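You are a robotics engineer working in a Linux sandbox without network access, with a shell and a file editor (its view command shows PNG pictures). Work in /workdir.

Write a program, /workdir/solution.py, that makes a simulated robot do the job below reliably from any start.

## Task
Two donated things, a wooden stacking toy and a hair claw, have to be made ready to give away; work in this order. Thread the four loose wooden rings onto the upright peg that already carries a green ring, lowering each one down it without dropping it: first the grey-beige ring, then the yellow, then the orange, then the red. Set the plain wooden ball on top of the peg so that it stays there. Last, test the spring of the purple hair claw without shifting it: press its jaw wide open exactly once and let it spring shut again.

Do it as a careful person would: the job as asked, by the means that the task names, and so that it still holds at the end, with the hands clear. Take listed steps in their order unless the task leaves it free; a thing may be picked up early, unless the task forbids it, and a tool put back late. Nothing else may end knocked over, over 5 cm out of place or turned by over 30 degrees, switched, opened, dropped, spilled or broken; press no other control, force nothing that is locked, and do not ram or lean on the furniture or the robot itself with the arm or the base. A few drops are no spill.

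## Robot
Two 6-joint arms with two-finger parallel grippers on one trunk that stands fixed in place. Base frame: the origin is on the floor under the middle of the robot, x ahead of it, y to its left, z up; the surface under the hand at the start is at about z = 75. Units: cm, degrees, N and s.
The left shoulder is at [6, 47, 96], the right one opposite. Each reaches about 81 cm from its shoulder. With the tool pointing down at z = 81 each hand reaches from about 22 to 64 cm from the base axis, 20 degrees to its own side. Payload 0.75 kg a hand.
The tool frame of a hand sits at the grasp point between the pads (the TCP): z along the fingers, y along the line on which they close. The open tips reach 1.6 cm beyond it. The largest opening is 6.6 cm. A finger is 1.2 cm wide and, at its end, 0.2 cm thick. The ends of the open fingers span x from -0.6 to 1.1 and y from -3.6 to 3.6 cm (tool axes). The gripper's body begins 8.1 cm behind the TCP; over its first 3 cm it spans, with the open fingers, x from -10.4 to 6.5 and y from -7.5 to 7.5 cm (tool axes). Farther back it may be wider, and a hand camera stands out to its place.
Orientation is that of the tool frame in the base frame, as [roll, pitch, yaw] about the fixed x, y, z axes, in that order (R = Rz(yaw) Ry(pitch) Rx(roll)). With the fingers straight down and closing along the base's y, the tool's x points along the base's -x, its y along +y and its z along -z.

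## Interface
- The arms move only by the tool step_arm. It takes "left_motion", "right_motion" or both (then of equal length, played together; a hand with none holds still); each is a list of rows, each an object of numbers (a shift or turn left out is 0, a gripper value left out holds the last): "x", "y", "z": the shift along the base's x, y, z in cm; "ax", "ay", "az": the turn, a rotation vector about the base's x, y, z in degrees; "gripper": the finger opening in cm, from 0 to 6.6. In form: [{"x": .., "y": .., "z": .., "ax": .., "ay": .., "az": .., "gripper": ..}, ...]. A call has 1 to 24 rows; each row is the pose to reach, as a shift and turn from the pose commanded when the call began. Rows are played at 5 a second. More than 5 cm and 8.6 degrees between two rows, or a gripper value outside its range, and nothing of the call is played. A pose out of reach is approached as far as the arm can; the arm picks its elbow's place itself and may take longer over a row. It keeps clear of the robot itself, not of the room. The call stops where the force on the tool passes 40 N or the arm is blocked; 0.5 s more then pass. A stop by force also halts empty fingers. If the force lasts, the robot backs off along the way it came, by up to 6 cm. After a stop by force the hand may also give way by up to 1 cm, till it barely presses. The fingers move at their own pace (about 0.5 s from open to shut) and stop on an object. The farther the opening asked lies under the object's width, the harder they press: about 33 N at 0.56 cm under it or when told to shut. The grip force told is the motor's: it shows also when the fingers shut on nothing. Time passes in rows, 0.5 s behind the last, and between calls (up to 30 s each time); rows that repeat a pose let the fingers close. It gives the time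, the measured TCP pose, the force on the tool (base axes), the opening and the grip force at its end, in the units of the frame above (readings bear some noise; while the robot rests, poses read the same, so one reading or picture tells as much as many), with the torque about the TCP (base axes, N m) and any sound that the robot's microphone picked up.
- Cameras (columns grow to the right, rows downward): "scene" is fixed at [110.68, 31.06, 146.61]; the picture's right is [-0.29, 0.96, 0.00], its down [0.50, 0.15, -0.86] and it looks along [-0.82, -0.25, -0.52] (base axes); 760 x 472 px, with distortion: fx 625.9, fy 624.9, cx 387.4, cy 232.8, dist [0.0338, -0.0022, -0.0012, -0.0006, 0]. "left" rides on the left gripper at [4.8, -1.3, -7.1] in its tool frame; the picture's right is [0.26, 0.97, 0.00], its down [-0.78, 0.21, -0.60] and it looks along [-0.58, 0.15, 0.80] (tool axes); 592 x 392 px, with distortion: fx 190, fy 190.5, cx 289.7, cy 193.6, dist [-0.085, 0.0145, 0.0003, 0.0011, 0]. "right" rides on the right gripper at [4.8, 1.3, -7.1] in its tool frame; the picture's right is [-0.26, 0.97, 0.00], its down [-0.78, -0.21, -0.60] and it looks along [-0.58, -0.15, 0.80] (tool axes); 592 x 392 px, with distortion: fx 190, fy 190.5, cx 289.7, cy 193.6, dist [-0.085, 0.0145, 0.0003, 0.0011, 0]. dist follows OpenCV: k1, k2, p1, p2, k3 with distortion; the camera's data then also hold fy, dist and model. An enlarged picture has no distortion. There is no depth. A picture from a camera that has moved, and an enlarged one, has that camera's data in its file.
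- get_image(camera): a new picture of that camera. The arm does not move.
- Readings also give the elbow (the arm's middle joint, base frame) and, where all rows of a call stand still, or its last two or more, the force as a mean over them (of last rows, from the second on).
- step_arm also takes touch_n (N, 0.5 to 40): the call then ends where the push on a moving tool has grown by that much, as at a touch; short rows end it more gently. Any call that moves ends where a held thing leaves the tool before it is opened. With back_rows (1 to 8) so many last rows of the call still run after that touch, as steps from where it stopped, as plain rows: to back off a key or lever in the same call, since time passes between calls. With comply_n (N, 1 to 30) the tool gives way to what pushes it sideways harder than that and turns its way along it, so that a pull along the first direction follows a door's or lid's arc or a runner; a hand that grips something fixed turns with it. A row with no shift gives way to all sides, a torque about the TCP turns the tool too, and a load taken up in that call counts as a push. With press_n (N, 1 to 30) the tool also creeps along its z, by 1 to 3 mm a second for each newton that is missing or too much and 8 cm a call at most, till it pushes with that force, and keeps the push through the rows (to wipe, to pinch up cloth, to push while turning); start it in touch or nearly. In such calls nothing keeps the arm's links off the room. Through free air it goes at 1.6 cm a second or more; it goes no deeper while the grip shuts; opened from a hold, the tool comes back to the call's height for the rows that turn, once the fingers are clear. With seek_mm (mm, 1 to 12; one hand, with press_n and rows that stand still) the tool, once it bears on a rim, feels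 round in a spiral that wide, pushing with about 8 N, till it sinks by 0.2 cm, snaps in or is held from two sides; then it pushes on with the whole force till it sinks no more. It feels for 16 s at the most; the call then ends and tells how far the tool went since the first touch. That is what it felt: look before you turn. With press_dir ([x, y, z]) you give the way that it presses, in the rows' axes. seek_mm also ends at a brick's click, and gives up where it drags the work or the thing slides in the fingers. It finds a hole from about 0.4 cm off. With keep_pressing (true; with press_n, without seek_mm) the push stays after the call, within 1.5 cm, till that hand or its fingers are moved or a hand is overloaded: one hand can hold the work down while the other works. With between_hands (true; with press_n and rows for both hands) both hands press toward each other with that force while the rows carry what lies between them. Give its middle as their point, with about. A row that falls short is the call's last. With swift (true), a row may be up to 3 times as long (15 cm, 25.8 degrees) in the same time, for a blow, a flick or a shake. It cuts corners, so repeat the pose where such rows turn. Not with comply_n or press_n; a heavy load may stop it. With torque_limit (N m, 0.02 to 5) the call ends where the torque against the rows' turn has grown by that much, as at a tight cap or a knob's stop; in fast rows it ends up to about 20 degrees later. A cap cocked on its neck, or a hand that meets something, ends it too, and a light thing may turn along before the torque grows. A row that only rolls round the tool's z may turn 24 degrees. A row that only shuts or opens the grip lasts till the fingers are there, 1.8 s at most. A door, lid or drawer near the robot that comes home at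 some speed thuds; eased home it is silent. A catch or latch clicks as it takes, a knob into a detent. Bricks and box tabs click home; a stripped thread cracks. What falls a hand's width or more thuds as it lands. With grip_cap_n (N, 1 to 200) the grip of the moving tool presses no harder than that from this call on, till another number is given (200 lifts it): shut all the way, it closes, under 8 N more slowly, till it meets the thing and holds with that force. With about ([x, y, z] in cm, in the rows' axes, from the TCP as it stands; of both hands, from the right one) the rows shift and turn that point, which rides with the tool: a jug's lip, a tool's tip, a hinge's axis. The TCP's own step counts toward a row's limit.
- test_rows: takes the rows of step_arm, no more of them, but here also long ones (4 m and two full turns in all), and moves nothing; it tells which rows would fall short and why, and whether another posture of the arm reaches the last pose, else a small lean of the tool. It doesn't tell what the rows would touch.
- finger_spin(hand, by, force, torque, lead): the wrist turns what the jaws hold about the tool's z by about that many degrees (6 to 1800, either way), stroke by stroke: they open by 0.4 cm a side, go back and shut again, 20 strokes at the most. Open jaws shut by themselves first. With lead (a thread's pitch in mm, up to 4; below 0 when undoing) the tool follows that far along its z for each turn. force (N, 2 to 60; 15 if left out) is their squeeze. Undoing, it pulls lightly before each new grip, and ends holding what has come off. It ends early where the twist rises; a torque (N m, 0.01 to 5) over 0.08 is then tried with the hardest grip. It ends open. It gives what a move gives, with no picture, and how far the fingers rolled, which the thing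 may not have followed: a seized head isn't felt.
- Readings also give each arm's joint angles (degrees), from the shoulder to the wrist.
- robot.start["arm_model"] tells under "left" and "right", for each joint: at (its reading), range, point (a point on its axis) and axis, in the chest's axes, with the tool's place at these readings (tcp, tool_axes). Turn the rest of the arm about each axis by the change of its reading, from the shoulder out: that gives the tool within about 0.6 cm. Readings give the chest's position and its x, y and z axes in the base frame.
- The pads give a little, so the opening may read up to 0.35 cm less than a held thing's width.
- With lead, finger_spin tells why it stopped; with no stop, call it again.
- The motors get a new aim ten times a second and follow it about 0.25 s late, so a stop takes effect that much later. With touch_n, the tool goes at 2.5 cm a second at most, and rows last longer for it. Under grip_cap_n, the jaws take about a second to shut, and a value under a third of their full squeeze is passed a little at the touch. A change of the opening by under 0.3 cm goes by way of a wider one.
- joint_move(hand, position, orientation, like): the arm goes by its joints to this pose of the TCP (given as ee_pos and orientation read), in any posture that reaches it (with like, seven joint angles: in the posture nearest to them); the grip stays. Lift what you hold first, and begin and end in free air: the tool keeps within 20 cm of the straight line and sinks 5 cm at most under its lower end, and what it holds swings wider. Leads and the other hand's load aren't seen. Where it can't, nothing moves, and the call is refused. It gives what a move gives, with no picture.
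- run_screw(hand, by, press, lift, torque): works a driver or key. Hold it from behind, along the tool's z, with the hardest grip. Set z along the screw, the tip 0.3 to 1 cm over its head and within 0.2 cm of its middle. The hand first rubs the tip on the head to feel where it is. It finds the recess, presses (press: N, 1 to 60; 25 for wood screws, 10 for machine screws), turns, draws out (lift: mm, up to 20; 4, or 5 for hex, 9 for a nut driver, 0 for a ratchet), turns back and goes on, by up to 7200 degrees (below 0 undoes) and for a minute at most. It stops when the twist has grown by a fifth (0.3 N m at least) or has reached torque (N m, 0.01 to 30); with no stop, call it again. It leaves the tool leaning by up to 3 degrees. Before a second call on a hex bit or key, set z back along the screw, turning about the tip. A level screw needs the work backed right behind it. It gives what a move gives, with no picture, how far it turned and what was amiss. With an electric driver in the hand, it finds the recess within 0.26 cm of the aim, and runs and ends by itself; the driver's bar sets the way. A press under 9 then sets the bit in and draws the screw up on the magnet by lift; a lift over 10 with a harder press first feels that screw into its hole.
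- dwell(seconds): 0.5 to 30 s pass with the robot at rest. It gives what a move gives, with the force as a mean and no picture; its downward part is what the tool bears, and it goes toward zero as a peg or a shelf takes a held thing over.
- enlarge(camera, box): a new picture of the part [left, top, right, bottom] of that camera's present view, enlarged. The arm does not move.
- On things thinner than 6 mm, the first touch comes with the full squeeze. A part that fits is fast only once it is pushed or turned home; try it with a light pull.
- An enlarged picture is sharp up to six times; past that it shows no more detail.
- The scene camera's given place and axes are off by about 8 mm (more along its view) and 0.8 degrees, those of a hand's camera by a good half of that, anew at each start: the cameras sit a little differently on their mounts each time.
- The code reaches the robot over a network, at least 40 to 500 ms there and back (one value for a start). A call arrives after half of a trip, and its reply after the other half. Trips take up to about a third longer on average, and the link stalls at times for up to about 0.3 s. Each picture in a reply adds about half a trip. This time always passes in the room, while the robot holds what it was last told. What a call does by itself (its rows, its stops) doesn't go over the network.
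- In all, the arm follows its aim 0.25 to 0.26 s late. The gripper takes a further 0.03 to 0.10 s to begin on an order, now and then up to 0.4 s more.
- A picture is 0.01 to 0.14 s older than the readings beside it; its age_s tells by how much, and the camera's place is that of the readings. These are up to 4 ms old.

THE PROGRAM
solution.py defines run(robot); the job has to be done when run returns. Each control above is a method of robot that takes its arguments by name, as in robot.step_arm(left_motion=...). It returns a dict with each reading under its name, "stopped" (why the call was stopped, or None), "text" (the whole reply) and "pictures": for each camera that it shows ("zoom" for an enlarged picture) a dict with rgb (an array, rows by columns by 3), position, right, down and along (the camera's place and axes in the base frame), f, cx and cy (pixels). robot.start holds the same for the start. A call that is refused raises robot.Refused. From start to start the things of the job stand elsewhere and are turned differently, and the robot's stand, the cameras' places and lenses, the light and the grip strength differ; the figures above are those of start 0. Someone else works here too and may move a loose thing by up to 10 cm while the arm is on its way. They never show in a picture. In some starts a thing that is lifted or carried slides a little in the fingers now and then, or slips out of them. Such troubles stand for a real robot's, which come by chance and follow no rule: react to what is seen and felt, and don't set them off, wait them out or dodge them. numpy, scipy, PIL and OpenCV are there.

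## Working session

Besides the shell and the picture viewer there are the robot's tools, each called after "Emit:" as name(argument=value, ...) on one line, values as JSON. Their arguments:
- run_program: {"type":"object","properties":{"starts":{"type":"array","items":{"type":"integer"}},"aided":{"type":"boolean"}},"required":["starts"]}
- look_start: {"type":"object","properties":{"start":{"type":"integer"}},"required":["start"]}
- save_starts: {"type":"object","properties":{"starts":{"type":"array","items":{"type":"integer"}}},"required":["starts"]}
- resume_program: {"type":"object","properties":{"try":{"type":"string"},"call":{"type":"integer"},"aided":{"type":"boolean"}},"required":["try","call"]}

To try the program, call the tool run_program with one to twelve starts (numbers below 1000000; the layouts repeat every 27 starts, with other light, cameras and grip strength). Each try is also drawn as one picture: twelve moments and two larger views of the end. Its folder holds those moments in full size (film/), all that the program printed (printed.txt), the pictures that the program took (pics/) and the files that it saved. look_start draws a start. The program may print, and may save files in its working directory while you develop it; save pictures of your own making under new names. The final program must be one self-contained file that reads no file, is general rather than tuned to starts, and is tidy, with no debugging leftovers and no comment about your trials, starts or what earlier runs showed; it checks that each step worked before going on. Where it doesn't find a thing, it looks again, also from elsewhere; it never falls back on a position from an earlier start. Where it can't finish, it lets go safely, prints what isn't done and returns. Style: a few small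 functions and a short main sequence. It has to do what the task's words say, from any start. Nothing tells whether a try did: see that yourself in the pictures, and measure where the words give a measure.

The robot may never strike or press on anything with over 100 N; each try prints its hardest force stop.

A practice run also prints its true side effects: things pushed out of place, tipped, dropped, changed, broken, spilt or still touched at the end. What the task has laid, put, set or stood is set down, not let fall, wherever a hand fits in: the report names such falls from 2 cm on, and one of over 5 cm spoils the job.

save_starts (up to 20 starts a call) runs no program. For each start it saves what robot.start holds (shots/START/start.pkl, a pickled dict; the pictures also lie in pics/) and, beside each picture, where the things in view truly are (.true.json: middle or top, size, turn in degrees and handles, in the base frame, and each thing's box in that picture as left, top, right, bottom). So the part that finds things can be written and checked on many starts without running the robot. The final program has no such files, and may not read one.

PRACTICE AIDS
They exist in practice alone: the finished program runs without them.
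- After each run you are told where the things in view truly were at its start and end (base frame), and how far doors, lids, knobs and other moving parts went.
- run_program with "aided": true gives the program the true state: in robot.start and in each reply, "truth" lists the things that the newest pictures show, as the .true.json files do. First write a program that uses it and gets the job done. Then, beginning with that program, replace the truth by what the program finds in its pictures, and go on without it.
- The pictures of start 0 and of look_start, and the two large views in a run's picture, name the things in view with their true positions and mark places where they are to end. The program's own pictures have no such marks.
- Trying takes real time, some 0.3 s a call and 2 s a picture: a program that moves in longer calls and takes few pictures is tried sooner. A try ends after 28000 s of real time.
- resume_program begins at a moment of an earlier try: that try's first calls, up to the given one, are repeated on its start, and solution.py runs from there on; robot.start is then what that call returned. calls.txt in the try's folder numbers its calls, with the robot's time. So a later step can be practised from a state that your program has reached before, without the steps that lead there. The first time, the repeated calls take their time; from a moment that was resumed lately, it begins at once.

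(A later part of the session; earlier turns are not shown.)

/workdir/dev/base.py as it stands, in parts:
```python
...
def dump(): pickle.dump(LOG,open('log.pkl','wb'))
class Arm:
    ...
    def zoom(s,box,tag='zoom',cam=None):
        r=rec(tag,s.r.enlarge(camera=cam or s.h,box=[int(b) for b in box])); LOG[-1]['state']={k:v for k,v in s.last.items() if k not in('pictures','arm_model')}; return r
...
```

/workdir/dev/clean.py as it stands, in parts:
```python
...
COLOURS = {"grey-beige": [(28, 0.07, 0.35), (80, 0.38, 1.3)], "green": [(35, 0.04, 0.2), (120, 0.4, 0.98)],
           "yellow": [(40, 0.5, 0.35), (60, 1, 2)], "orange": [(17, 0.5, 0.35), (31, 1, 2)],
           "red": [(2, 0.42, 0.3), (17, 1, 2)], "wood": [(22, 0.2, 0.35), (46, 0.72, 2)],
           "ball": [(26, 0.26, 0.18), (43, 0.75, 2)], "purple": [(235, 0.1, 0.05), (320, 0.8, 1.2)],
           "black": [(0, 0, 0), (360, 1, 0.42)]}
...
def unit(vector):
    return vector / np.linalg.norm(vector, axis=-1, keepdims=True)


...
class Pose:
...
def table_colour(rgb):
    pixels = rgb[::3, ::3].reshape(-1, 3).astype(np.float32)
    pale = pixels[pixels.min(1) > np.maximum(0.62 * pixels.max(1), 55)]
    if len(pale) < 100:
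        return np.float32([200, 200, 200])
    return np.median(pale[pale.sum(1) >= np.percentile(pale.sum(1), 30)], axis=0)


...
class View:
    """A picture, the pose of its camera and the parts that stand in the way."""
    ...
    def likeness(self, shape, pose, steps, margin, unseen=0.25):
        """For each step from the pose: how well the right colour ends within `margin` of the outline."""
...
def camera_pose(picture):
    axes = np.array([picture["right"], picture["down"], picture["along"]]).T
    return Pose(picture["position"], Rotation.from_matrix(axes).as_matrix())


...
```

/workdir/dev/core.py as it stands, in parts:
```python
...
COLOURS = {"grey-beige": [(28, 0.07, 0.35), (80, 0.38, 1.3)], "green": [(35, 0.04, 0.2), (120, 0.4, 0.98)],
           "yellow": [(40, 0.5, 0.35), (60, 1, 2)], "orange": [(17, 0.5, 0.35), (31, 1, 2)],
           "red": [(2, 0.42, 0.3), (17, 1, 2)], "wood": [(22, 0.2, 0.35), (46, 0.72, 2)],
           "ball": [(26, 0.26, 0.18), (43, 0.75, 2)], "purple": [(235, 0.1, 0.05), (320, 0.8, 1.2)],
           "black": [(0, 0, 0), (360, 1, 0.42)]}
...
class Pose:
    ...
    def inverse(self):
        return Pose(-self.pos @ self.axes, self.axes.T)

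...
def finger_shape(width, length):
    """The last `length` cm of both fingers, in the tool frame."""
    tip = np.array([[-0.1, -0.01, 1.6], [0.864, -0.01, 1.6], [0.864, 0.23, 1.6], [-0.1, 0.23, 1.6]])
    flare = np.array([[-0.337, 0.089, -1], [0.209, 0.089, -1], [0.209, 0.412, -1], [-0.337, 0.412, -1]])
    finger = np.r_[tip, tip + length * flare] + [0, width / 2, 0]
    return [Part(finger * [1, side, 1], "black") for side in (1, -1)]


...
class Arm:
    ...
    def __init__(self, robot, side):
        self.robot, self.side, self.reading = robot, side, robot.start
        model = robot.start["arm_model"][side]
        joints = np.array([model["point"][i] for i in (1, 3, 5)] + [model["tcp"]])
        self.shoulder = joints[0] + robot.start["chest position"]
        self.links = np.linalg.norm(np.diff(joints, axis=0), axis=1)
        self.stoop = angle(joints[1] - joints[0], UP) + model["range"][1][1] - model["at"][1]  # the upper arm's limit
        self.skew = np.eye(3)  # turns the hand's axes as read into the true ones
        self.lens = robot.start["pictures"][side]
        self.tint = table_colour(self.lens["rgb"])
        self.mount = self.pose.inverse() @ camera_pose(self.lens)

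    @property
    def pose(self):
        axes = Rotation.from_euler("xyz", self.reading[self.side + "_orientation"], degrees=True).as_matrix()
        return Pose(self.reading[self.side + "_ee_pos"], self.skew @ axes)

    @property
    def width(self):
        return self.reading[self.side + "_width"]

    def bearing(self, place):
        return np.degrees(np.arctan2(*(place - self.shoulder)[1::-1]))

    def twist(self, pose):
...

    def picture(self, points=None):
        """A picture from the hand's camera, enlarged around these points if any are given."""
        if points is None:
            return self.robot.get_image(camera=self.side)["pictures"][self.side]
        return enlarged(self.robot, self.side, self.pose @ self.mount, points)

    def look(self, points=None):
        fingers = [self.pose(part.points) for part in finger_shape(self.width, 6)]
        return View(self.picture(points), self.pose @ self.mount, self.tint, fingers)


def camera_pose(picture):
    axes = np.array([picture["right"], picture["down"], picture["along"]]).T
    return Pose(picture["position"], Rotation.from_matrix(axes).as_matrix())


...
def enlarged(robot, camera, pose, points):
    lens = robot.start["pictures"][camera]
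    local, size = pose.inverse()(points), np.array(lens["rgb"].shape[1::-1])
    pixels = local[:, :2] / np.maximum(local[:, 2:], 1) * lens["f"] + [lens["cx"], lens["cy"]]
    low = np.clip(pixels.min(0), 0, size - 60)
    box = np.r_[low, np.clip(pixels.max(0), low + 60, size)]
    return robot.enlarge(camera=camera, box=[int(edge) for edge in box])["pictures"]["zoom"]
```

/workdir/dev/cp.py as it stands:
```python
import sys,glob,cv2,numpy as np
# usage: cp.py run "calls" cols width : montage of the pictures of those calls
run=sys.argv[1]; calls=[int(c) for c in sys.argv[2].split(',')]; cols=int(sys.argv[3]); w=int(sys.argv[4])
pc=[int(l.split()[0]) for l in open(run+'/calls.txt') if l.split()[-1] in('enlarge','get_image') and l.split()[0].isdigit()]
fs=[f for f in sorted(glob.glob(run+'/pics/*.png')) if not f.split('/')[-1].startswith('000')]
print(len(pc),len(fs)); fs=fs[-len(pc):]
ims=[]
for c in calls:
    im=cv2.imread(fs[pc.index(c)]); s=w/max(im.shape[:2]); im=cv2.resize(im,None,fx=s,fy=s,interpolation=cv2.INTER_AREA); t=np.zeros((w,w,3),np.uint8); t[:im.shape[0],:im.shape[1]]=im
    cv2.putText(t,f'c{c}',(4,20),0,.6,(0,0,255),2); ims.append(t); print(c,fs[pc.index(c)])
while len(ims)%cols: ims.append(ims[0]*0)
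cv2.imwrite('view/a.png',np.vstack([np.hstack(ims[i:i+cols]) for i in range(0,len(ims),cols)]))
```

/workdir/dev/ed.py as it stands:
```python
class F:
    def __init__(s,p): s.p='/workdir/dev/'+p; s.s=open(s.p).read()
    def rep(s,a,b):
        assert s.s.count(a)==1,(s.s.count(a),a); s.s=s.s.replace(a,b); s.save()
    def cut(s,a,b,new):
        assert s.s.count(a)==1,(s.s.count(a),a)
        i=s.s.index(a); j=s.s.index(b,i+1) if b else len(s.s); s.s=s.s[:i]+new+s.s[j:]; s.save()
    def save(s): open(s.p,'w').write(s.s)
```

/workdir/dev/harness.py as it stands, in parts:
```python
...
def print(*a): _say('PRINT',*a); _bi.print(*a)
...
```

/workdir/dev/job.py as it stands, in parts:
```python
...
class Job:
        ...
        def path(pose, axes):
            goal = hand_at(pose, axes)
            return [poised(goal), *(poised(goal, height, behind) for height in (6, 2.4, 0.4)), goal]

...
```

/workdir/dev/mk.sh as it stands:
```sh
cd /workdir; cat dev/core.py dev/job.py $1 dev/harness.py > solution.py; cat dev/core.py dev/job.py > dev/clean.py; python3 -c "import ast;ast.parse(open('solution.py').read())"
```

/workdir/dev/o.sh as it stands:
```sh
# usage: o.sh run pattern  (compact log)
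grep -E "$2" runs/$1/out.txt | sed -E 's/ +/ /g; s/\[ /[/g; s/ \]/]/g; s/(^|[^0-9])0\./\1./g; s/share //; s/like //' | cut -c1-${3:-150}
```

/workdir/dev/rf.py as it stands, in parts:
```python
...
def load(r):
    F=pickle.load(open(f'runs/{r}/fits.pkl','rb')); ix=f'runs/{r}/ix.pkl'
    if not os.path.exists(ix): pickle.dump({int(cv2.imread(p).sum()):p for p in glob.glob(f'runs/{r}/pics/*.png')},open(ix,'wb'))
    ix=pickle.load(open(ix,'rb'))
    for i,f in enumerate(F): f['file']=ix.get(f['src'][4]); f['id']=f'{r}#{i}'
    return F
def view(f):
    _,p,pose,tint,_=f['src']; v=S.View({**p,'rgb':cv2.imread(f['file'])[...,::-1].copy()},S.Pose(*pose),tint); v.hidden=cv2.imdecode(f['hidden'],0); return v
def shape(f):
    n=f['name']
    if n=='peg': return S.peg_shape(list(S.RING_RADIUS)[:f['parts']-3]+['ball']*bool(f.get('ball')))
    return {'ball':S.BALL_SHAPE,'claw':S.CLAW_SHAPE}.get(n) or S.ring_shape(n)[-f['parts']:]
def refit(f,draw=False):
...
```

View /workdir/view/a.png

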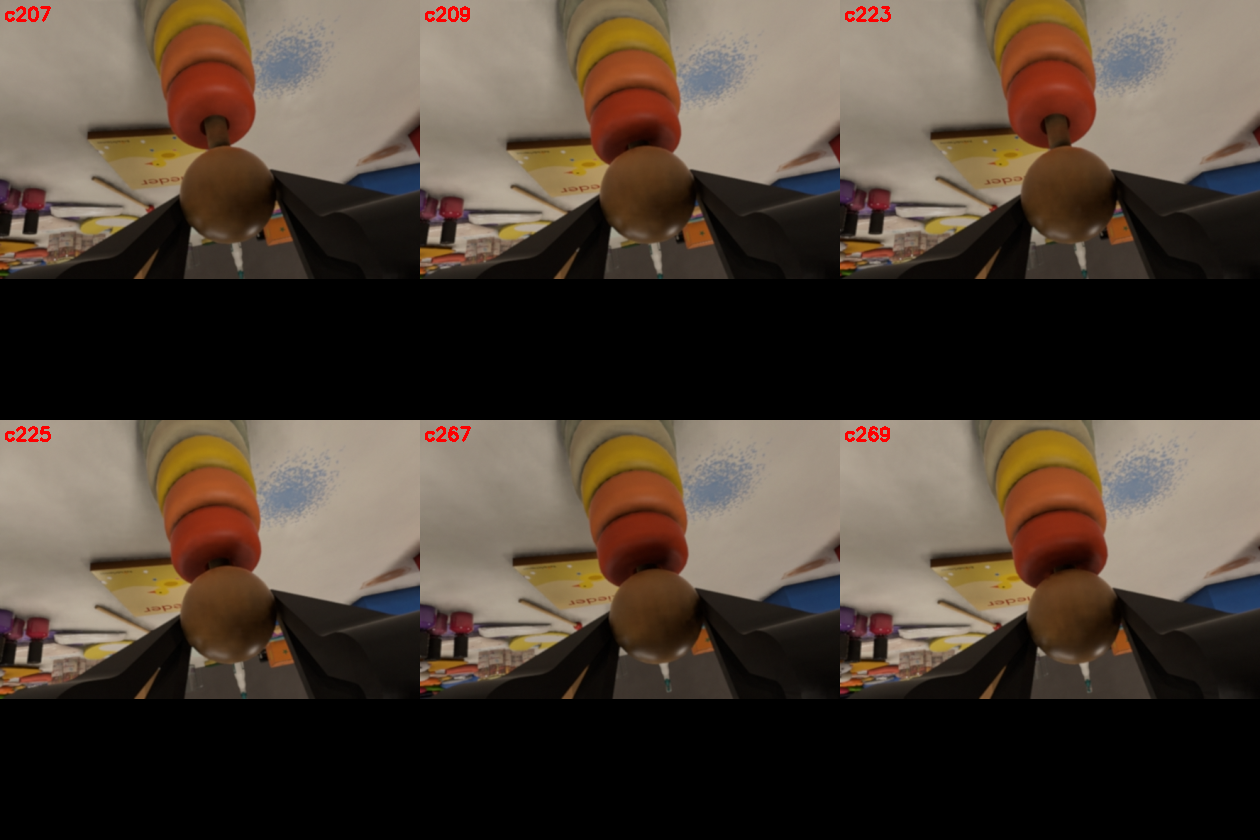

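```bash
cd /workdir; python3 dev/cp.py runs/026_start110 "157,158,161,164,165,172" 3 420; cat runs/026_start111/pics/247_zoom.json | tr -d ' \n' | cut -c1-600; echo; cat dev/rf.py
```

```text
88 88
157 runs/026_start110/pics/192_zoom.png
158 runs/026_start110/pics/193_zoom.png
161 runs/026_start110/pics/196_right.png
164 runs/026_start110/pics/199_zoom.png
165 runs/026_start110/pics/200_zoom.png
172 runs/026_start110/pics/208_zoom.png
{"position":[36.35,-28.64,91.99],"right":[0.0782,0.9861,0.147],"down":[0.2759,-0.1631,0.9472],"along":[0.958,-0.0335,-0.2848],"f":262.0,"cx":330.2,"cy":298.4,"age_s":0.083}

import sys,pickle,glob,os,cv2,numpy as np,time
sys.path.insert(0,'dev'); import clean as S
from multiprocessing import Pool
cv2.setNumThreads(1)
np.set_printoptions(precision=2,suppress=True,linewidth=200)
def load(r):
    F=pickle.load(open(f'runs/{r}/fits.pkl','rb')); ix=f'runs/{r}/ix.pkl'
    if not os.path.exists(ix): pickle.dump({int(cv2.imread(p).sum()):p for p in glob.glob(f'runs/{r}/pics/*.png')},open(ix,'wb'))
    ix=pickle.load(open(ix,'rb'))
    for i,f in enumerate(F): f['file']=ix.get(f['src'][4]); f['id']=f'{r}#{i}'
    return F
def view(f):
    _,p,pose,tint,_=f['src']; v=S.View({**p,'rgb':cv2.imread(f['file'])[...,::-1].copy()},S.Pose(*pose),tint); v.hidden=cv2.imdecode(f['hidden'],0); return v
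def shape(f):
    n=f['name']
    if n=='peg': return S.peg_shape(list(S.RING_RADIUS)[:f['parts']-3]+['ball']*bool(f.get('ball')))
    return {'ball':S.BALL_SHAPE,'claw':S.CLAW_SHAPE}.get(n) or S.ring_shape(n)[-f['parts']:]
def refit(f,draw=False):
    v=view(f); sh=shape(f); R=[]; o=v.refine
    def g(*a,**k): R.append(o(*a,**k)); return R[-1]
    v.refine=g; p,score=v.match(sh,S.Pose(*f['expected']),*f['a'],**f['k']); out=score>S.GOOD_MATCH; share=next((r[1] for r in R if r[0] is p),0)
    lk=v.likeness(sh,p,np.zeros((1,6)),.25,np.nan)[0] if share else 0
    im=None
    if draw:
        im=v.rgb[...,::-1].copy(); pl,_,_,seen=v.outline(sh,p)
        for u,s in zip(v.project(pl),seen): cv2.circle(im,tuple(int(round(np.clip(x,-1e4,1e4))) for x in u),1,(0,255,0) if s else (255,0,255),-1)
        cv2.putText(im,f"{f['id']} {share:.2f} {lk:.2f}",(4,im.shape[0]-8),0,.8,(0,0,255),2)
    return dict(pos=p.pos,axes=p.axes,share=share,like=lk,ok=bool(out),im=im)
```

View /workdir/view/a.png

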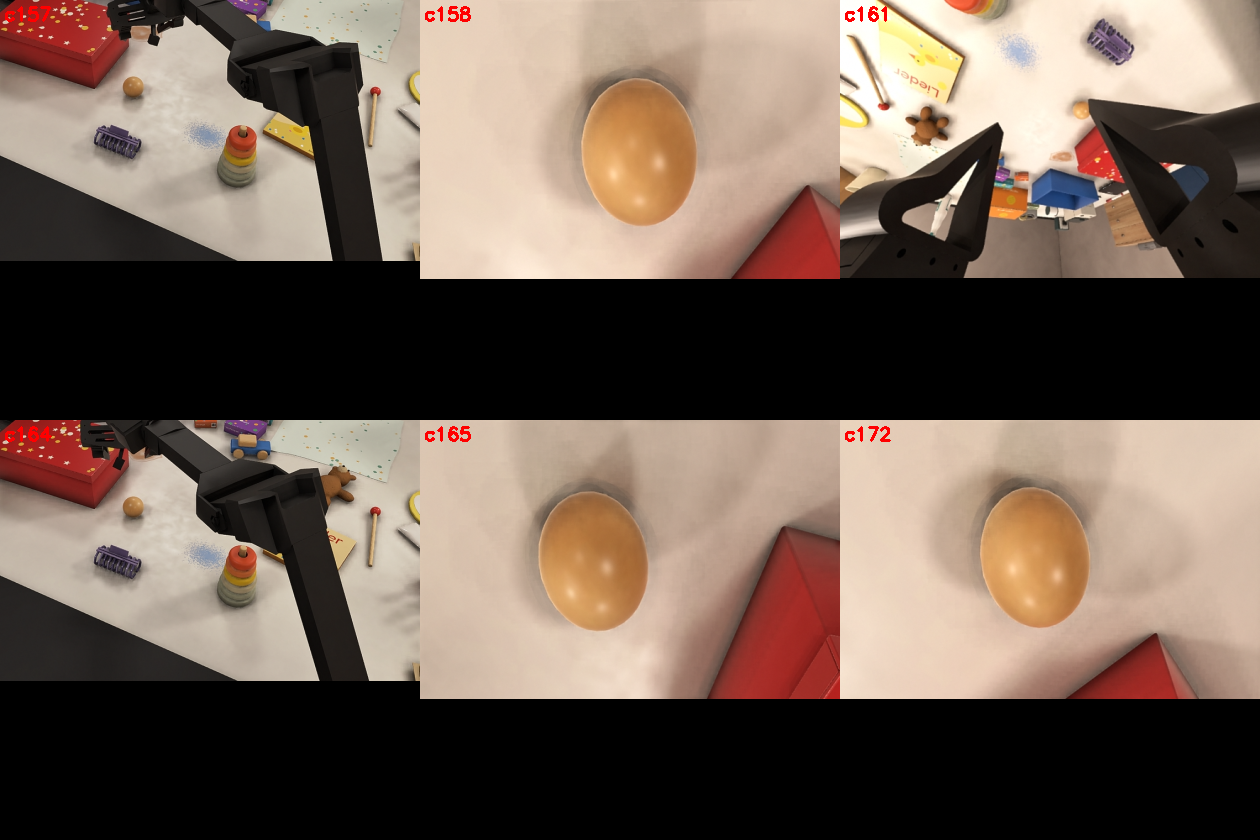

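```bash
cd /workdir; sh dev/mk.sh; python3 - <<'E'
import sys; sys.path.insert(0,'dev'); import clean as S, cv2, json, numpy as np
for run,fs in (('026_start110',['193_zoom','200_zoom','208_zoom']),('026_start111',['245_zoom','247_zoom','264_zoom'])):
    t=S.table_colour(cv2.imread(f'runs/{run}/pics/000_right.png')[...,::-1]); print(t,t/t.sum())
    for f in fs:
        rgb=cv2.imread(f'runs/{run}/pics/{f}.png')[...,::-1].copy(); p=json.load(open(f'runs/{run}/pics/{f}.json')); p['rgb']=rgb
        v=S.View(p,S.camera_pose(p),t); c=S.table_colour(rgb)
        m=cv2.inRange(v.hsv,np.array([20,.3,.1]),np.array([50,1,3.]))>0
        print(f,c,(c/c.sum()).round(3),np.percentile(v.hsv[m],[5,50,95],axis=0).round(2).T.tolist(), v.masks['ball'][m].mean().round(2))
E
```

```text
[255. 246. 223.] [0.35220996 0.33977902 0.30801105]
193_zoom [230. 206. 185.] [0.37  0.332 0.298] [[25.41, 28.65, 31.13], [0.4, 0.53, 0.61], [0.76, 0.92, 1.07]] 0.92
200_zoom [213. 189. 170.] [0.372 0.33  0.297] [[25.01, 28.29, 31.01], [0.4, 0.55, 0.62], [0.77, 0.91, 1.09]] 0.9
208_zoom [227. 203. 182.] [0.371 0.332 0.297] [[25.42, 29.02, 31.15], [0.4, 0.53, 0.61], [0.77, 0.94, 1.08]] 0.93
[181. 170. 154.] [0.35841584 0.33663365 0.3049505 ]
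245_zoom [159. 146. 131.] [0.365 0.335 0.3  ] [[20.85, 29.59, 46.65], [0.34, 0.66, 0.85], [0.14, 0.69, 1.0]] 0.46
247_zoom [166. 153. 138.] [0.363 0.335 0.302] [[20.81, 29.6, 46.63], [0.34, 0.66, 0.85], [0.16, 0.69, 1.0]] 0.45
264_zoom [169. 156. 141.] [0.363 0.335 0.303] [[20.79, 29.58, 46.6], [0.34, 0.67, 0.85], [0.17, 0.69, 1.0]] 0.45
```

Emit:
run_program(starts=[110,111], aided=true)

```text
start 110: the program ran to its end; ended at 424 s after 228 calls; force stops 0; side effects: none; picture: runs/027_start110/film.png
truly, at the start (base frame, cm): stacking ring middle [52.7, -18.2, 75.9], turned -160.0 degrees; stacking peg middle [39.0, -23.0, 81.3], turned -90.0 degrees; stacking ring middle [42.0, -13.0, 75.9], turned -90.0 degrees; stacking ring middle [38.0, -32.8, 75.9], turned 19.0 degrees; stacking ring middle [30.2, -22.2, 75.9], turned 24.0 degrees; wooden ball middle [49.2, 4.4, 77.2], turned 150.0 degrees; hair claw jaw middle [35.8, 0.0, 76.7], turned to -0.0 degrees (shut 0.0, open 60.0); hair claw middle [33.4, 0.0, 77.2], turned -90.0 degrees; stacking ring middle [39.0, -23.0, 77.7], turned -90.0 degrees; song book middle [56.1, -33.0, 75.6], turned -102.0 degrees; nail polish bottle cap middle [57.3, -55.5, 79.5], turned -90.0 degrees; nail polish bottle middle [53.1, -56.7, 78.6], turned -90.0 degrees; nail polish bottle cap middle [47.7, -63.9, 79.5], turned -90.0 degrees; nail polish bottle middle [57.3, -55.5, 78.6], turned -90.0 degrees; nail polish bottle middle [50.1, -61.8, 78.6], turned -90.0 degrees; gift box lid middle [54.9, 27.0, 83.9], turned -88.0 degrees
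truly, at the end (base frame, cm): stacking ring middle [38.8, -23.0, 79.6], turned -177.0 degrees; stacking peg middle [38.9, -23.0, 81.3], turned -90.0 degrees; stacking ring middle [38.7, -23.0, 81.4], turned -98.0 degrees; stacking ring middle [38.8, -22.9, 83.3], turned -39.0 degrees; stacking ring middle [38.7, -22.9, 85.1], turned 93.0 degrees; wooden ball middle [38.8, -23.0, 88.3], turned 103.0 degrees; hair claw jaw middle [36.0, 0.2, 76.7], turned to -0.0 degrees (shut 0.0, open 60.0); hair claw middle [33.5, 0.1, 77.2], turned -89.0 degrees; stacking ring middle [38.9, -23.0, 77.7], turned -90.0 degrees; gift box lid middle [54.9, 27.0, 83.9], turned -88.0 degrees; packing card middle [47.0, 59.0, 75.0], turned -90.0 degrees; gift box middle [54.9, 27.0, 79.8], turned -88.0 degrees; ink pad middle [59.0, 55.0, 75.8], turned -90.0 degrees; rubber stamp middle [57.0, 65.0, 78.9], turned -90.0 degrees; song book middle [56.1, -33.0, 75.6], turned -102.0 degrees; kitchen scale tare button middle [68.4, 51.5, 76.9], slid to -0.0 (shut 0.0, open 0.2)
truly, parts that move: hair claw jaw turns from 0 (shut) to 60 (open) degrees: -0 at the start, -0 to 60 on the way, -0 at the end; kitchen scale tare button slides from 0 (shut) to 2 (open) mm: -0 at the start, -0 to -0 on the way, -0 at the end; rear wheels turns from 0 (shut) to 360 (open) degrees: -0 at the start, -0 to -0 on the way, -0 at the end; front wheels turns from 0 (shut) to 360 (open) degrees: -0 at the start, -0 to -0 on the way, -0 at the end
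Trying again: the ball is not where it was.
Trying again: the ball is not where it was.

start 111: the program ran to its end; ended at 445 s after 224 calls; force stops 0; side effects: none; picture: runs/027_start111/film.png
truly, at the start (base frame, cm): stacking ring middle [59.1, -22.6, 75.9], turned -118.0 degrees; stacking peg middle [44.0, -28.0, 81.3], turned -90.0 degrees; stacking ring middle [45.9, -19.2, 75.9], turned -103.0 degrees; stacking ring middle [39.6, -38.0, 75.9], turned -126.0 degrees; stacking ring middle [34.3, -29.5, 75.9], turned 87.0 degrees; wooden ball middle [57.9, -0.5, 77.2], turned 164.0 degrees; hair claw jaw middle [40.8, -5.0, 76.7], turned to -0.0 degrees (shut 0.0, open 60.0); packing card middle [52.0, 54.0, 75.0], turned -90.0 degrees; ink pad middle [64.0, 50.0, 75.8], turned -90.0 degrees; rubber stamp middle [62.0, 60.0, 78.9], turned -90.0 degrees; gift box lid middle [59.9, 22.0, 83.9], turned -88.0 degrees; gift box middle [59.9, 22.0, 79.8], turned -88.0 degrees; stacking ring middle [44.0, -28.0, 77.7], turned -90.0 degrees; kitchen scale tare button middle [73.4, 46.5, 76.9], slid to -0.0 (shut 0.0, open 0.2)
truly, at the end (base frame, cm): stacking ring middle [43.6, -28.2, 79.6], turned -117.0 degrees; stacking peg middle [43.8, -28.1, 81.3], turned -90.0 degrees; stacking ring middle [43.7, -28.2, 81.4], turned -10.0 degrees; stacking ring middle [43.6, -28.2, 83.3], turned 174.0 degrees; stacking ring middle [43.7, -28.2, 85.1], turned 137.0 degrees; wooden ball middle [43.8, -28.3, 88.3], turned 128.0 degrees; hair claw jaw middle [40.9, -4.9, 76.7], turned to -0.0 degrees (shut 0.0, open 60.0); hair claw middle [38.4, -4.9, 77.2], turned -88.0 degrees; stacking ring middle [43.8, -28.1, 77.7], turned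 -90.0 degrees; packing card middle [52.0, 54.0, 75.0], turned -90.0 degrees; gift box lid middle [59.9, 22.0, 83.9], turned -88.0 degrees; ink pad middle [64.0, 50.0, 75.8], turned -90.0 degrees; rubber stamp middle [62.0, 60.0, 78.9], turned -90.0 degrees; gift box middle [59.9, 22.0, 79.8], turned -88.0 degrees; kitchen scale tare button middle [73.4, 46.5, 76.9], slid to -0.0 (shut 0.0, open 0.2); song book middle [61.1, -38.0, 75.6], turned -102.0 degrees
truly, parts that move: hair claw jaw turns from 0 (shut) to 60 (open) degrees: -0 at the start, -0 to 60 on the way, -0 at the end; kitchen scale tare button slides from 0 (shut) to 2 (open) mm: -0 at the start, -0 to -0 on the way, -0 at the end; rear wheels turns from 0 (shut) to 360 (open) degrees: -0 at the start, -0 to -0 on the way, -0 at the end; front wheels turns from 0 (shut) to 360 (open) degrees: -0 at the start, -0 to -0 on the way, -0 at the end
```

```bash
cd /workdir; sh dev/o.sh 027_start110 'fit#1[3-9][0-9] ball|PRINT' 130; echo; sh dev/o.sh 027_start111 'fit#1[3-9][0-9] ball|PRINT' 130
```

```text
162 307s fit#140 ball 1.00 1.00 ok d [.7 -.96 -.85] [. -. -.] err [.49 -.06 -1.] true [49.2, 4.4, 77.2] tilt 0
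163 307s fit#142 ball .47 .95 ok d [1.3 -1.23 -1.35] [-. . .] err [1.09 -.33 -1.5] true [49.2, 4.4, 77.2] tilt 0
166 314s fit#143 ball .41 .83 NO d [.03 .19 .38] [-. . -.] err [1.13 -.14 -1.12] true [49.2, 4.4, 77.2] tilt 0
166 314s PRINT Trying again: the ball is not where it was.
168 318s fit#145 ball .63 1.00 ok d [.33 .11 -.03] [. -. -.] err [-.47 -.69 -.03] true [49.2, 4.4, 77.2] tilt 0
168 318s fit#146 ball .29 .58 NO d [-.03 .19 -.15] [-. -. -.] err [8.77 -43.01 -.15] true [49.2, 4.4, 77.2] tilt 0
168 318s fit#147 ball .45 .48 NO d [-.36 -.51 -.57] [-. -. -.] err [28.04 -38.11 -.57] true [49.2, 4.4, 77.2] tilt 0
170 322s fit#150 ball 1.00 .95 ok d [-.09 .33 -.07] [. -. -.] err [-.09 .33 -.07] true [49.2, 4.4, 77.2] tilt 0
173 326s fit#153 ball .93 .99 ok d [.45 -.48 -.8] [. -. -.] err [.36 -.14 -.87] true [49.2, 4.4, 77.2] tilt 0
174 326s fit#155 ball .44 .92 NO d [1.33 -1.23 -1.73] [. -. -.] err [1.24 -.89 -1.8] true [49.2, 4.4, 77.2] tilt 0
174 326s PRINT Trying again: the ball is not where it was.
175 326s fit#157 ball .63 1.00 ok d [.33 .11 -.03] [. -. -.] err [-.47 -.69 -.03] true [49.2, 4.4, 77.2] tilt 0
175 326s fit#158 ball .57 .64 NO d [.71 -.31 1.14] [-. . .] err [29.11 -38.31 1.14] true [49.2, 4.4, 77.2] tilt 0
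175 326s fit#159 ball .53 .40 NO d [-.14 -.16 -.21] [. -. -.] err [26.26 -38.96 -.21] true [49.2, 4.4, 77.2] tilt 0
177 331s fit#162 ball 1.00 .91 ok d [.13 .17 -.2] [-. -. .] err [.13 .17 -.2] true [49.2, 4.4, 77.2] tilt 0
180 335s fit#165 ball .97 1.00 ok d [.35 -.26 -.79] [. -. -.] err [.47 -.09 -.99] true [49.2, 4.4, 77.2] tilt 0
181 335s fit#167 ball .98 .80 ok d [.44 -.34 -.1] [-. . -.] err [.57 -.17 -.3] true [49.2, 4.4, 77.2] tilt 0
184 342s fit#168 ball .98 .81 ok d [-.19 -.12 .06] [-. -. .] err [.38 -.29 -.24] true [49.2, 4.4, 77.2] tilt 0
186 345s fit#169 ball .94 .71 ok d [. -.14 -.01] [. -. -.] err [.38 -.43 -.25] true [49.2, 4.4, 77.2] tilt 0
188 348s fit#170 ball .89 .76 ok d [-.09 .02 .02] [. . -.] err [.29 -.41 -.23] true [49.2, 4.4, 77.2] tilt 0
190 350s fit#171 ball .94 .76 ok d [-.04 -.01 -.01] [-. -. .] err [.25 -.42 -.24] true [49.2, 4.4, 77.2] tilt 0
195 360s fit#172 ball 1.00 .59 ok d [-.06 -.06 .14] [-. . .] err [.13 -.42 -.28] true [35.7, -24.2, 95.2] tilt 3
195 360s fit#173 ball 1.00 .59 ok d [-.06 -.06 .14] [-. . .] err [.13 -.42 -.28] true [35.7, -24.2, 95.2] tilt 3
198 367s fit#175 ball .97 .50 ok d [-. . .] [. . .] err [.27 -.51 -.37] true [39.9, -22.5, 91.7] tilt 2
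198 367s fit#176 ball .97 .50 ok d [-. . .] [. . .] err [.27 -.51 -.37] true [39.9, -22.5, 91.7] tilt 2
202 375s fit#178 ball .99 .52 ok d [-. -. .] [. -. .] err [.21 -.5 -.38] true [38.9, -23.1, 90.4] tilt 2
202 375s fit#179 ball .99 .52 ok d [-. -. .] [. . .] err [.21 -.5 -.38] true [38.9, -23.1, 90.4] tilt 2
204 380s fit#181 ball .92 .51 ok d [-.04 -. .01] [-. . .] err [.25 -.6 -.3] true [38.7, -23.0, 88.8] tilt 2
204 380s fit#182 ball .92 .51 ok d [-.04 -. .01] [-. . .] err [.25 -.6 -.3] true [38.7, -23.0, 88.8] tilt 2
206 384s fit#184 ball .95 .47 ok d [. -. -.] [-. -. .] err [.2 -.58 -.33] true [38.8, -22.9, 88.5] tilt 2
206 384s fit#185 ball .95 .47 ok d [. -. -.] [-. -. .] err [.2 -.58 -.33] true [38.8, -22.9, 88.5] tilt 2

170 336s fit#136 ball 1.00 .98 ok d [-.47 -.99 -.8] [-. . .] err [.54 -.48 -.99] true [57.9, -.5, 77.2] tilt 0
171 336s fit#138 ball .93 1.00 ok d [-.52 -1.32 -.49] [-. -. .] err [.5 -.81 -.69] true [57.9, -.5, 77.2] tilt 0
175 346s fit#139 ball .80 1.00 ok d [.03 .45 .1] [-. -. -.] err [.53 -.36 -.59] true [57.9, -.5, 77.2] tilt 0
179 353s fit#140 ball .96 .98 ok d [-.12 -.01 .02] [. -. .] err [.41 -.37 -.57] true [57.9, -.5, 77.2] tilt 0
181 356s fit#141 ball .86 .92 ok d [-.14 -.03 .01] [. -. -.] err [.27 -.4 -.56] true [57.9, -.5, 77.2] tilt 0
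183 359s fit#142 ball .89 .88 ok d [-.02 . .03] [. -. -.] err [.24 -.39 -.54] true [57.9, -.5, 77.2] tilt 0
188 369s fit#143 ball .99 .74 ok d [-.05 -.06 .09] [. -. .] err [.65 -.71 -.35] true [38.4, -28.0, 95.1] tilt 5
191 377s fit#145 ball .99 .61 ok d [-.02 -.01 .01] [. -. .] err [.73 -.85 -.3] true [44.8, -28.3, 91.8] tilt 3
191 377s fit#146 ball .99 .61 ok d [-.02 -.01 .01] [. -. .] err [.73 -.85 -.3] true [44.8, -28.3, 91.8] tilt 3
198 390s fit#148 ball .89 .68 ok d [-.01 . .] [. -. .] err [.79 -.86 -.33] true [43.8, -28.2, 90.3] tilt 3
198 390s fit#149 ball .89 .68 ok d [-.01 . .] [. -. .] err [.79 -.86 -.33] true [43.8, -28.2, 90.3] tilt 3
200 395s fit#151 ball .72 .69 ok d [-.07 . -.01] [. -. .] err [.78 -.87 -.31] true [43.7, -28.1, 88.7] tilt 3
200 395s fit#152 ball .72 .69 ok d [-.07 . -.01] [. -. .] err [.78 -.87 -.31] true [43.7, -28.1, 88.7] tilt 3
202 400s fit#154 ball .88 .72 ok d [. .01 .01] [. . .] err [.79 -.84 -.28] true [43.8, -28.2, 88.4] tilt 3
202 400s fit#155 ball .86 .72 ok d [. .01 .01] [. . .] err [.79 -.84 -.28] true [43.8, -28.2, 88.4] tilt 3
```

```bash
cd /workdir; cat > dev/mask.py <<'E'
import sys; sys.path.insert(0,'dev')
from rf import *
rows=[]
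for a in sys.argv[1:]:
    r,i=a.split('#'); f=load(r)[int(i)]; v=view(f); o=refit(f,True); print(a,o['share'],o['like'],o['pos']-f['true'])
    m=cv2.cvtColor(np.uint8(v.masks[shape(f)[0].colour]*255),cv2.COLOR_GRAY2BGR)
    rows.append(np.vstack([cv2.resize(x,(400,265),interpolation=cv2.INTER_AREA) for x in (o['im'],m)]))
cv2.imwrite('view/a.png',np.hstack(rows))
E
python3 dev/mask.py 027_start110#142 027_start110#184 027_start111#151
```

```text
027_start110#142 0.47 0.94682616 [ 1.09 -0.33 -1.5 ]
027_start110#184 0.9452054794520548 0.4698215 [ 0.2  -0.58 -0.33]
027_start111#151 0.7222222222222222 0.6890191 [ 0.78 -0.87 -0.31]
```

View /workdir/view/a.png

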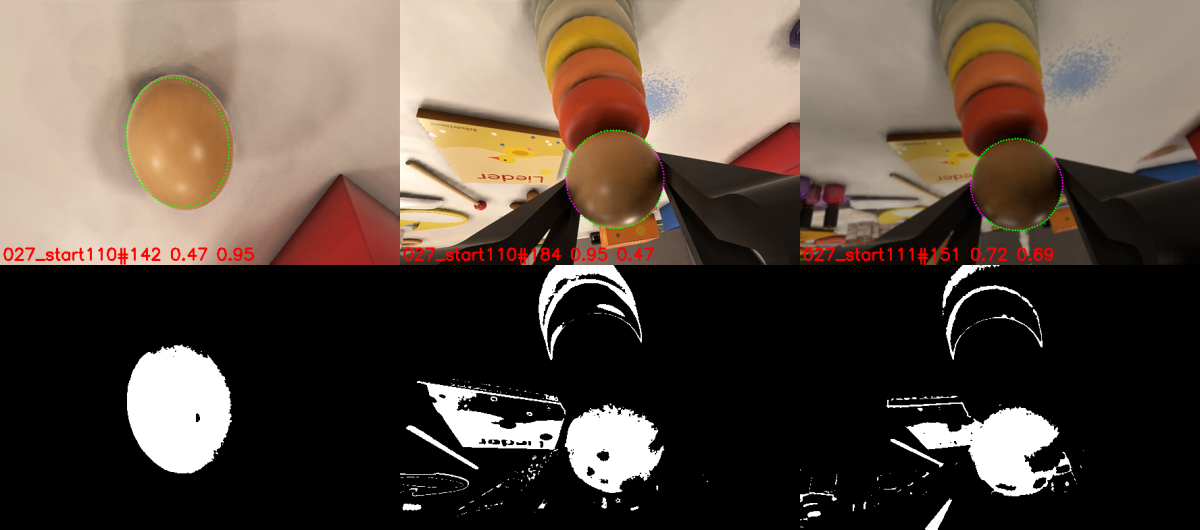

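```bash
cd /workdir; cat > dev/tint.py <<'E'
import sys,glob,json; sys.path.insert(0,'dev')
from rf import *
def tc2(rgb):
    pixels = rgb[::3, ::3].reshape(-1, 3).astype(np.float32)
    pale = pixels[(pixels.min(1) > np.maximum(0.62 * pixels.max(1), 55)) & (pixels.max(1)<250)]
    return np.median(pale[pale.sum(1) >= np.percentile(pale.sum(1), 30)], axis=0)
rd=lambda p: cv2.imread(p)[...,::-1]
n=lambda c:c/c[1]
def job(r):
    st=rd(r+'/pics/000_right.png'); sc=json.load(open(r+'/pics/000_scene.json'))['position']
    L=[];SC=[]
    for p in sorted(glob.glob(r+'/pics/*zoom.png')):
        j=json.load(open(p[:-3]+'json')); (SC if np.allclose(j['position'],sc,atol=.1) else L).append(n(tc2(rd(p))))
    ref=np.median(L,0); s=rd(r+'/pics/000_scene.png'); rs=np.median(SC,0)
    f=lambda v:' '.join(f'{100*x:+.0f}' for x in v[[0,2]])
    return f"{r[5:]} {S.table_colour(st).max():.0f} old {f(n(S.table_colour(st))-ref)} new {f(n(tc2(st))-ref)} sd {f(np.std(L,0))} | {S.table_colour(s).max():.0f} old {f(n(S.table_colour(s))-rs)} new {f(n(tc2(s))-rs)}"
with Pool(8) as p: print('\n'.join(p.map(job,sorted(glob.glob('runs/02[246]_*')))))
E
python3 dev/tint.py; nproc; ls -d runs/*/fits.pkl | cut -d/ -f2 | cut -d_ -f1 | uniq -c | tr '\n' ' '
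```

```text
022_start10 220 old -1 +1 new -1 +1 sd +1 +0 | 223 old -2 +1 new -2 +1
022_start15 204 old -2 +1 new -2 +1 sd +1 +1 | 216 old -0 +1 new -0 +0
022_start18 238 old -3 -0 new -3 +0 sd +1 +1 | 232 old -2 +2 new -2 +2
022_start19 253 old -2 +1 new +2 -1 sd +1 +1 | 232 old -1 +1 new -2 +1
022_start20 178 old -3 +0 new -3 +0 sd +1 +1 | 226 old -2 -0 new -0 -0
022_start21 221 old -2 +1 new -2 +1 sd +1 +1 | 232 old -2 +2 new -2 +2
022_start25 213 old -1 +1 new -1 +1 sd +2 +1 | 231 old -1 +1 new -1 +1
022_start26 216 old -3 +0 new -2 +0 sd +1 +1 | 229 old -2 +2 new -2 +2
024_start28 217 old -1 +1 new -2 +0 sd +1 +1 | 215 old -2 +1 new -2 +1
024_start30 218 old -0 +0 new -0 +0 sd +1 +1 | 189 old -0 -0 new -0 -0
024_start31 231 old +0 +1 new +0 +1 sd +1 +1 | 253 old +2 -2 new +6 -2
024_start32 216 old -1 +1 new -1 +1 sd +1 +1 | 219 old +1 +1 new +1 +2
024_start33 251 old -2 +1 new +7 -2 sd +1 +0 | 240 old -3 +1 new -2 +0
024_start34 234 old -2 -0 new -1 -1 sd +1 +1 | 245 old -2 +1 new +1 -1
024_start35 235 old -1 +2 new -1 +2 sd +1 +1 | 254 old -1 +2 new +3 -3
024_start36 226 old -2 +1 new -2 +1 sd +1 +1 | 238 old -1 +0 new +1 -2
024_start37 217 old -1 +1 new -1 +1 sd +1 +1 | 232 old -1 +1 new -1 +1
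024_start38 201 old -1 +0 new -1 +0 sd +1 +1 | 229 old -1 +1 new -1 +1
026_start100 225 old -2 +2 new -2 +2 sd +1 +1 | 239 old -2 +2 new -2 +1
026_start101 212 old -2 +3 new -2 +3 sd +2 +1 | 244 old -1 -1 new +8 -3
026_start102 210 old -1 -0 new -1 -0 sd +1 +1 | 206 old -2 +0 new -2 +0
026_start103 212 old -1 +2 new -1 +2 sd +1 +1 | 242 old -1 +2 new +0 +1
026_start104 218 old -3 +0 new -3 +0 sd +1 +1 | 188 old -4 +0 new -4 +0
026_start105 226 old -2 +2 new -2 +2 sd +1 +1 | 224 old -1 +4 new -1 +4
026_start106 191 old -1 -0 new -1 -0 sd +1 +1 | 193 old -2 -0 new -2 -0
026_start107 231 old -2 +1 new -2 +1 sd +1 +1 | 215 old -2 +1 new -2 +1
026_start108 250 old -3 +1 new +1 -2 sd +1 +1 | 231 old -2 +3 new -2 +3
026_start109 248 old -3 +1 new -0 -0 sd +2 +1 | 218 old -2 +2 new -2 +2
026_start110 255 old -7 +1 new +2 -3 sd +1 +1 | 225 old -2 +2 new -2 +2
026_start111 181 old -2 +1 new -2 +1 sd +1 +1 | 209 old -3 +1 new -2 +2
2
      3 010       4 013       1 014       4 015       8 021       8 022       2 023      10 024       2 025       2 027 
```

```bash
cd /workdir; cat > dev/tint2.py <<'E'
import sys,glob,json; sys.path.insert(0,'dev')
from rf import *
import warnings; warnings.simplefilter('ignore')
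rd=lambda p: cv2.imread(p)[...,::-1]
S.COLOURS['ball2']=[(23,0.24,0.12),(44,0.8,2)]
def job(r):
    F=load(r); sc=json.load(open(f'runs/{r}/pics/000_scene.json'))['position']; T=[S.unit(S.table_colour(rd(f'runs/{r}/pics/000_right.png')))]; out=[]; last=None; seen=set()
    for f in F:
        if not f['file'] or np.allclose(f['src'][1]['position'],sc,atol=.1): continue
        if f['file']!=last:
            last=f['file']; T.append(S.unit(S.table_colour(rd(last))))
        if not f['ok'] or (last,f['name']) in seen or f['share']<.6: continue
        seen.add((last,f['name'])); sh=shape(f); p=S.Pose(*f['got']); z=np.zeros((1,6))
        v=view(f); a=v.likeness(sh,p,z,.25,np.nan)[0]
        sh2=[q._replace(colour='ball2') for q in sh] if f['name']=='ball' else None
        a2=v.likeness(sh2,p,z,.25,np.nan)[0] if sh2 else a
        f['src']=(*f['src'][:3],np.median(T,0).astype(np.float32),f['src'][4]); v=view(f); b=v.likeness(sh,p,z,.25,np.nan)[0]
        b2=v.likeness(sh2,p,z,.25,np.nan)[0] if sh2 else b
        out.append((f['id'],f['name']+(str(min(f['parts'],5)) if f['name']=='peg' else '')+('H' if 'look_past_load' in f['by'][-2:] else ''),f['share'],a,a2,b,b2))
    return out
runs=[p.split('/')[1] for p in sorted(glob.glob('runs/02[1247]_*/fits.pkl'))]
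with Pool(2) as p: R=sum(p.map(job,runs),[])
pickle.dump(R,open('dev/tint2.pkl','wb'))
for n in sorted({r[1] for r in R}):
    A=np.array([r[2:] for r in R if r[1]==n]); print(n,len(A),*[np.nanpercentile(A[:,i],[0,5,50]) for i in range(5)])
E
time python3 dev/tint2.py
```

```text
ball 150 [0.78 0.86 0.94] [0.71 0.88 1.  ] [0.95 0.96 1.  ] [0.79 0.91 1.  ] [0.93 0.96 1.  ]
ballH 135 [0.72 0.83 0.96] [0.47 0.69 0.93] [0.79 0.84 0.94] [0.66 0.82 0.93] [0.79 0.84 0.93]
claw 171 [0.83 0.87 0.91] [0.85 0.99 1.  ] [0.85 0.99 1.  ] [0.94 1.   1.  ] [0.94 1.   1.  ]
grey-beige 150 [0.95 0.97 1.  ] [0.95 0.97 1.  ] [0.95 0.97 1.  ] [0.95 0.96 1.  ] [0.95 0.96 1.  ]
grey-beigeH 189 [0.78 0.84 0.97] [0.75 0.82 0.97] [0.75 0.82 0.97] [0.75 0.81 0.97] [0.75 0.81 0.97]
orange 153 [0.8  0.99 1.  ] [0.8  0.94 1.  ] [0.8  0.94 1.  ] [0.77 0.92 1.  ] [0.77 0.92 1.  ]
orangeH 162 [0.79 0.85 1.  ] [0.6  0.68 0.91] [0.6  0.68 0.91] [0.66 0.71 0.93] [0.66 0.71 0.93]
peg3 303 [0.63 0.77 0.9 ] [0.57 0.71 0.83] [0.57 0.71 0.83] [0.64 0.71 0.83] [0.64 0.71 0.83]
peg4 217 [0.68 0.74 0.91] [0.58 0.63 0.81] [0.58 0.63 0.81] [0.59 0.63 0.81] [0.59 0.63 0.81]
peg5 518 [0.68 0.75 0.89] [0.61 0.66 0.82] [0.61 0.66 0.82] [0.63 0.66 0.82] [0.63 0.66 0.82]
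red 153 [0.61 0.88 1.  ] [0.69 0.96 1.  ] [0.69 0.96 1.  ] [0.6  0.88 1.  ] [0.6  0.88 1.  ]
redH 135 [0.78 0.82 0.99] [0.81 0.84 1.  ] [0.81 0.84 1.  ] [0.81 0.84 1.  ] [0.81 0.84 1.  ]
yellow 149 [0.8  0.98 1.  ] [0.57 0.93 1.  ] [0.57 0.93 1.  ] [0.82 0.95 1.  ] [0.82 0.95 1.  ]
yellowH 189 [0.82 0.86 0.98] [0.38 0.79 0.99] [0.38 0.79 0.99] [0.78 0.81 0.99] [0.78 0.81 0.99]
real	2m9.385s
user	3m39.676s
sys	0m4.115s
```

```bash
cd /workdir; cat > dev/tint3.py <<'E'
import sys,glob,json; sys.path.insert(0,'dev')
from rf import *
import warnings; warnings.simplefilter('ignore')
rd=lambda p: cv2.imread(p)[...,::-1]
V={'red':[[(2,.42,.3),(17,1,2)],[(2,.36,.3),(17,1,2)],[(2,.42,.3),(19,1,2)],[(1,.36,.22),(18,1,2)]],'orange':[[(17,.5,.35),(31,1,2)],[(17,.44,.35),(31,1,2)],[(17,.5,.35),(33,1,2)],[(17,.44,.25),(32,1,2)]]}
for n in V:
    for i,c in enumerate(V[n]): S.COLOURS[f'{n}{i}']=c
def job(r):
    F=load(r); sc=json.load(open(f'runs/{r}/pics/000_scene.json'))['position']; T=[S.unit(S.table_colour(rd(f'runs/{r}/pics/000_right.png')))]; out=[]; last=None; seen=set()
    for f in F:
        if not f['file'] or np.allclose(f['src'][1]['position'],sc,atol=.1): continue
        if f['file']!=last:
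            last=f['file']; T.append(S.unit(S.table_colour(rd(last))))
        if not f['ok'] or (last,f['name']) in seen or f['share']<.6 or f['name'] not in V: continue
        seen.add((last,f['name'])); sh=shape(f); p=S.Pose(*f['got']); z=np.zeros((1,6))
        f['src']=(*f['src'][:3],np.median(T,0).astype(np.float32),f['src'][4]); v=view(f)
        out.append((f['id'],f['name']+('H' if 'look_past_load' in f['by'][-2:] else ''),*[v.likeness([q._replace(colour=f"{f['name']}{i}") for q in sh],p,z,.25,np.nan)[0] for i in range(4)]))
    return out
runs=[p.split('/')[1] for p in sorted(glob.glob('runs/02[1247]_*/fits.pkl'))]
with Pool(2) as p: R=sum(p.map(job,runs),[])
for n in sorted({r[1] for r in R}):
    A=np.array([r[2:] for r in R if r[1]==n]); print(n,len(A),*[np.nanpercentile(A[:,i],[0,5,50]) for i in range(4)])
E
time python3 dev/tint3.py; ls dev
```

```text
orange 153 [0.77 0.92 1.  ] [0.93 0.99 1.  ] [0.77 0.92 1.  ] [0.93 0.99 1.  ]
orangeH 162 [0.66 0.71 0.93] [0.66 0.76 0.98] [0.66 0.71 0.93] [0.66 0.78 0.98]
red 153 [0.6  0.88 1.  ] [0.94 1.   1.  ] [0.6  0.88 1.  ] [0.94 1.   1.  ]
redH 135 [0.81 0.84 1.  ] [0.83 0.84 1.  ] [0.81 0.84 1.  ] [0.83 0.84 1.  ]
al.py
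base.py
bench.py
claw_geo.py
clean.py
col.py
core.py
cp.py
e1.py
e2.py
e3.py
e4.py
ed.py
final_v1.py
fing.py
fing2.py
fr.py
geo1.py
harness.py
ims.py
job.py
kin.py
lay.py
mask.py
mk.sh
mont.py
mounts.py
o.sh
pnp.py
rf.py
scan.py
scan2.py
seat.py
show.py
sum.py
t_ball.py
t_clear.py
t_find.py
t_slide.py
tint.py
tint2.pkl
tint2.py
tint3.py
vis.py
x_claw.py
x_drop.py
x_rows.py
real	0m32.562s
user	0m56.181s
sys	0m0.923s
```

```bash
cd /workdir; cat dev/t_find.py; cd dev; python3 - <<'E'
from ed import F
c=F('core.py')
c.rep('"orange": [(17, 0.5, 0.35), (31, 1, 2)]','"orange": [(17, 0.44, 0.35), (31, 1, 2)]')
c.rep('"red": [(2, 0.42, 0.3), (17, 1, 2)]','"red": [(2, 0.36, 0.3), (17, 1, 2)]')
c.rep('"ball": [(26, 0.26, 0.18), (43, 0.75, 2)]','"ball": [(23, 0.24, 0.12), (44, 0.8, 2)]')
c.rep('''        self.lens = robot.start["pictures"][side]
        self.tint = table_colour(self.lens["rgb"])
        self.mount = self.pose.inverse() @ camera_pose(self.lens)
''','''        first = robot.start["pictures"][side]
        self.tints = [unit(table_colour(first["rgb"]))]  # the table's colour in each picture so far
        self.mount = self.pose.inverse() @ camera_pose(first)
''')
c.cut('''    def picture(self, points=None):''','''

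def camera_pose''','''    def picture(self, points=None):
        """A picture from the hand's camera, enlarged around these points if any are given."""
        if points is None:
            picture = self.robot.get_image(camera=self.side)["pictures"][self.side]
        else:
            picture = enlarged(self.robot, self.side, self.pose @ self.mount, points)
        self.tints.append(unit(table_colour(picture["rgb"])))
        return picture

    def look(self, points=None):
        fingers = [self.pose(part.points) for part in finger_shape(self.width, 6)]
        return View(self.picture(points), self.pose @ self.mount, self.tint, fingers)
''')
c.rep('''    def bearing(self, place):''','''    @property
    def tint(self):
        return np.median(self.tints, axis=0)

    def bearing(self, place):''')
E
grep -n "lens\b" job.py core.py | cut -c1-110; cd ..; sh dev/mk.sh
```

```text
import sys,json,time,pickle; sys.path.insert(0,'.')
import solution as S, numpy as np
from multiprocessing import Pool
cn=sys.argv[1]; t0=time.time()
class R: pass
def one(s):
    S._OUT.clear(); S._IMS.clear()
    r=R(); r.start=d=pickle.load(open(f'shots/{s}/start.pkl','rb')); p=d['pictures'][cn]; T={}
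    for c in ['scene','right']: T.update(S._things({'truth':json.load(open(f'shots/{s}/pics/000_{c}.true.json'))['things']}))
    S._ST['truth']=T; v=S.View(p,S.camera_pose(p),S.table_colour(p['rgb'])); t=S.Job(r).table; t.survey(v); o=[]
    T['claw']={'centre':T['hair claw jaw']['pivot']}
    for n in S.HEIGHT:
        w=[l.split() for l in S._OUT if f' {n} share' in l]; r=t.places.get(n)
        o.append(f"{n[:3]} "+','.join(f'{x[5]}/{x[7]}'.replace('0.','.') for x in w)+(' NONE' if r is None else f" {np.hypot(*(r.pos-T[n]['centre'])[:2]):.1f}"))
    return f"{s} "+'|'.join(o)+(f" y{S.heading(r):.0f}" if r else ''),list(S._IMS)
I=[]
for l,i in Pool(4).map(one,eval(sys.argv[2])): print(len(I),l); I+=i
print(time.time()-t0); pickle.dump(I,open('view/ims.pkl','wb'))
job.py:12:        self.lens = robot.start["pictures"]["scene"]
job.py:23:        picture = enlarged(self.robot, "scene", camera_pose(self.lens), corners)
job.py:24:        return View(picture, camera_pose(self.lens) + self.offset, table_colour(self.lens["rgb"]))
core.py:187:            lens = np.r_[np.c_[np.diag(self.focal), self.centre], [UP]]
core.py:188:            self.rgb = cv2.undistort(self.rgb, lens, np.array(picture["dist"], float))
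core.py:510:    lens = robot.start["pictures"][camera]
core.py:511:    local, size = pose.inverse()(points), np.array(lens["rgb"].shape[1::-1])
core.py:512:    pixels = local[:, :2] / np.maximum(local[:, 2:], 1) * lens["f"] + [lens["cx"], lens["cy"]]
```

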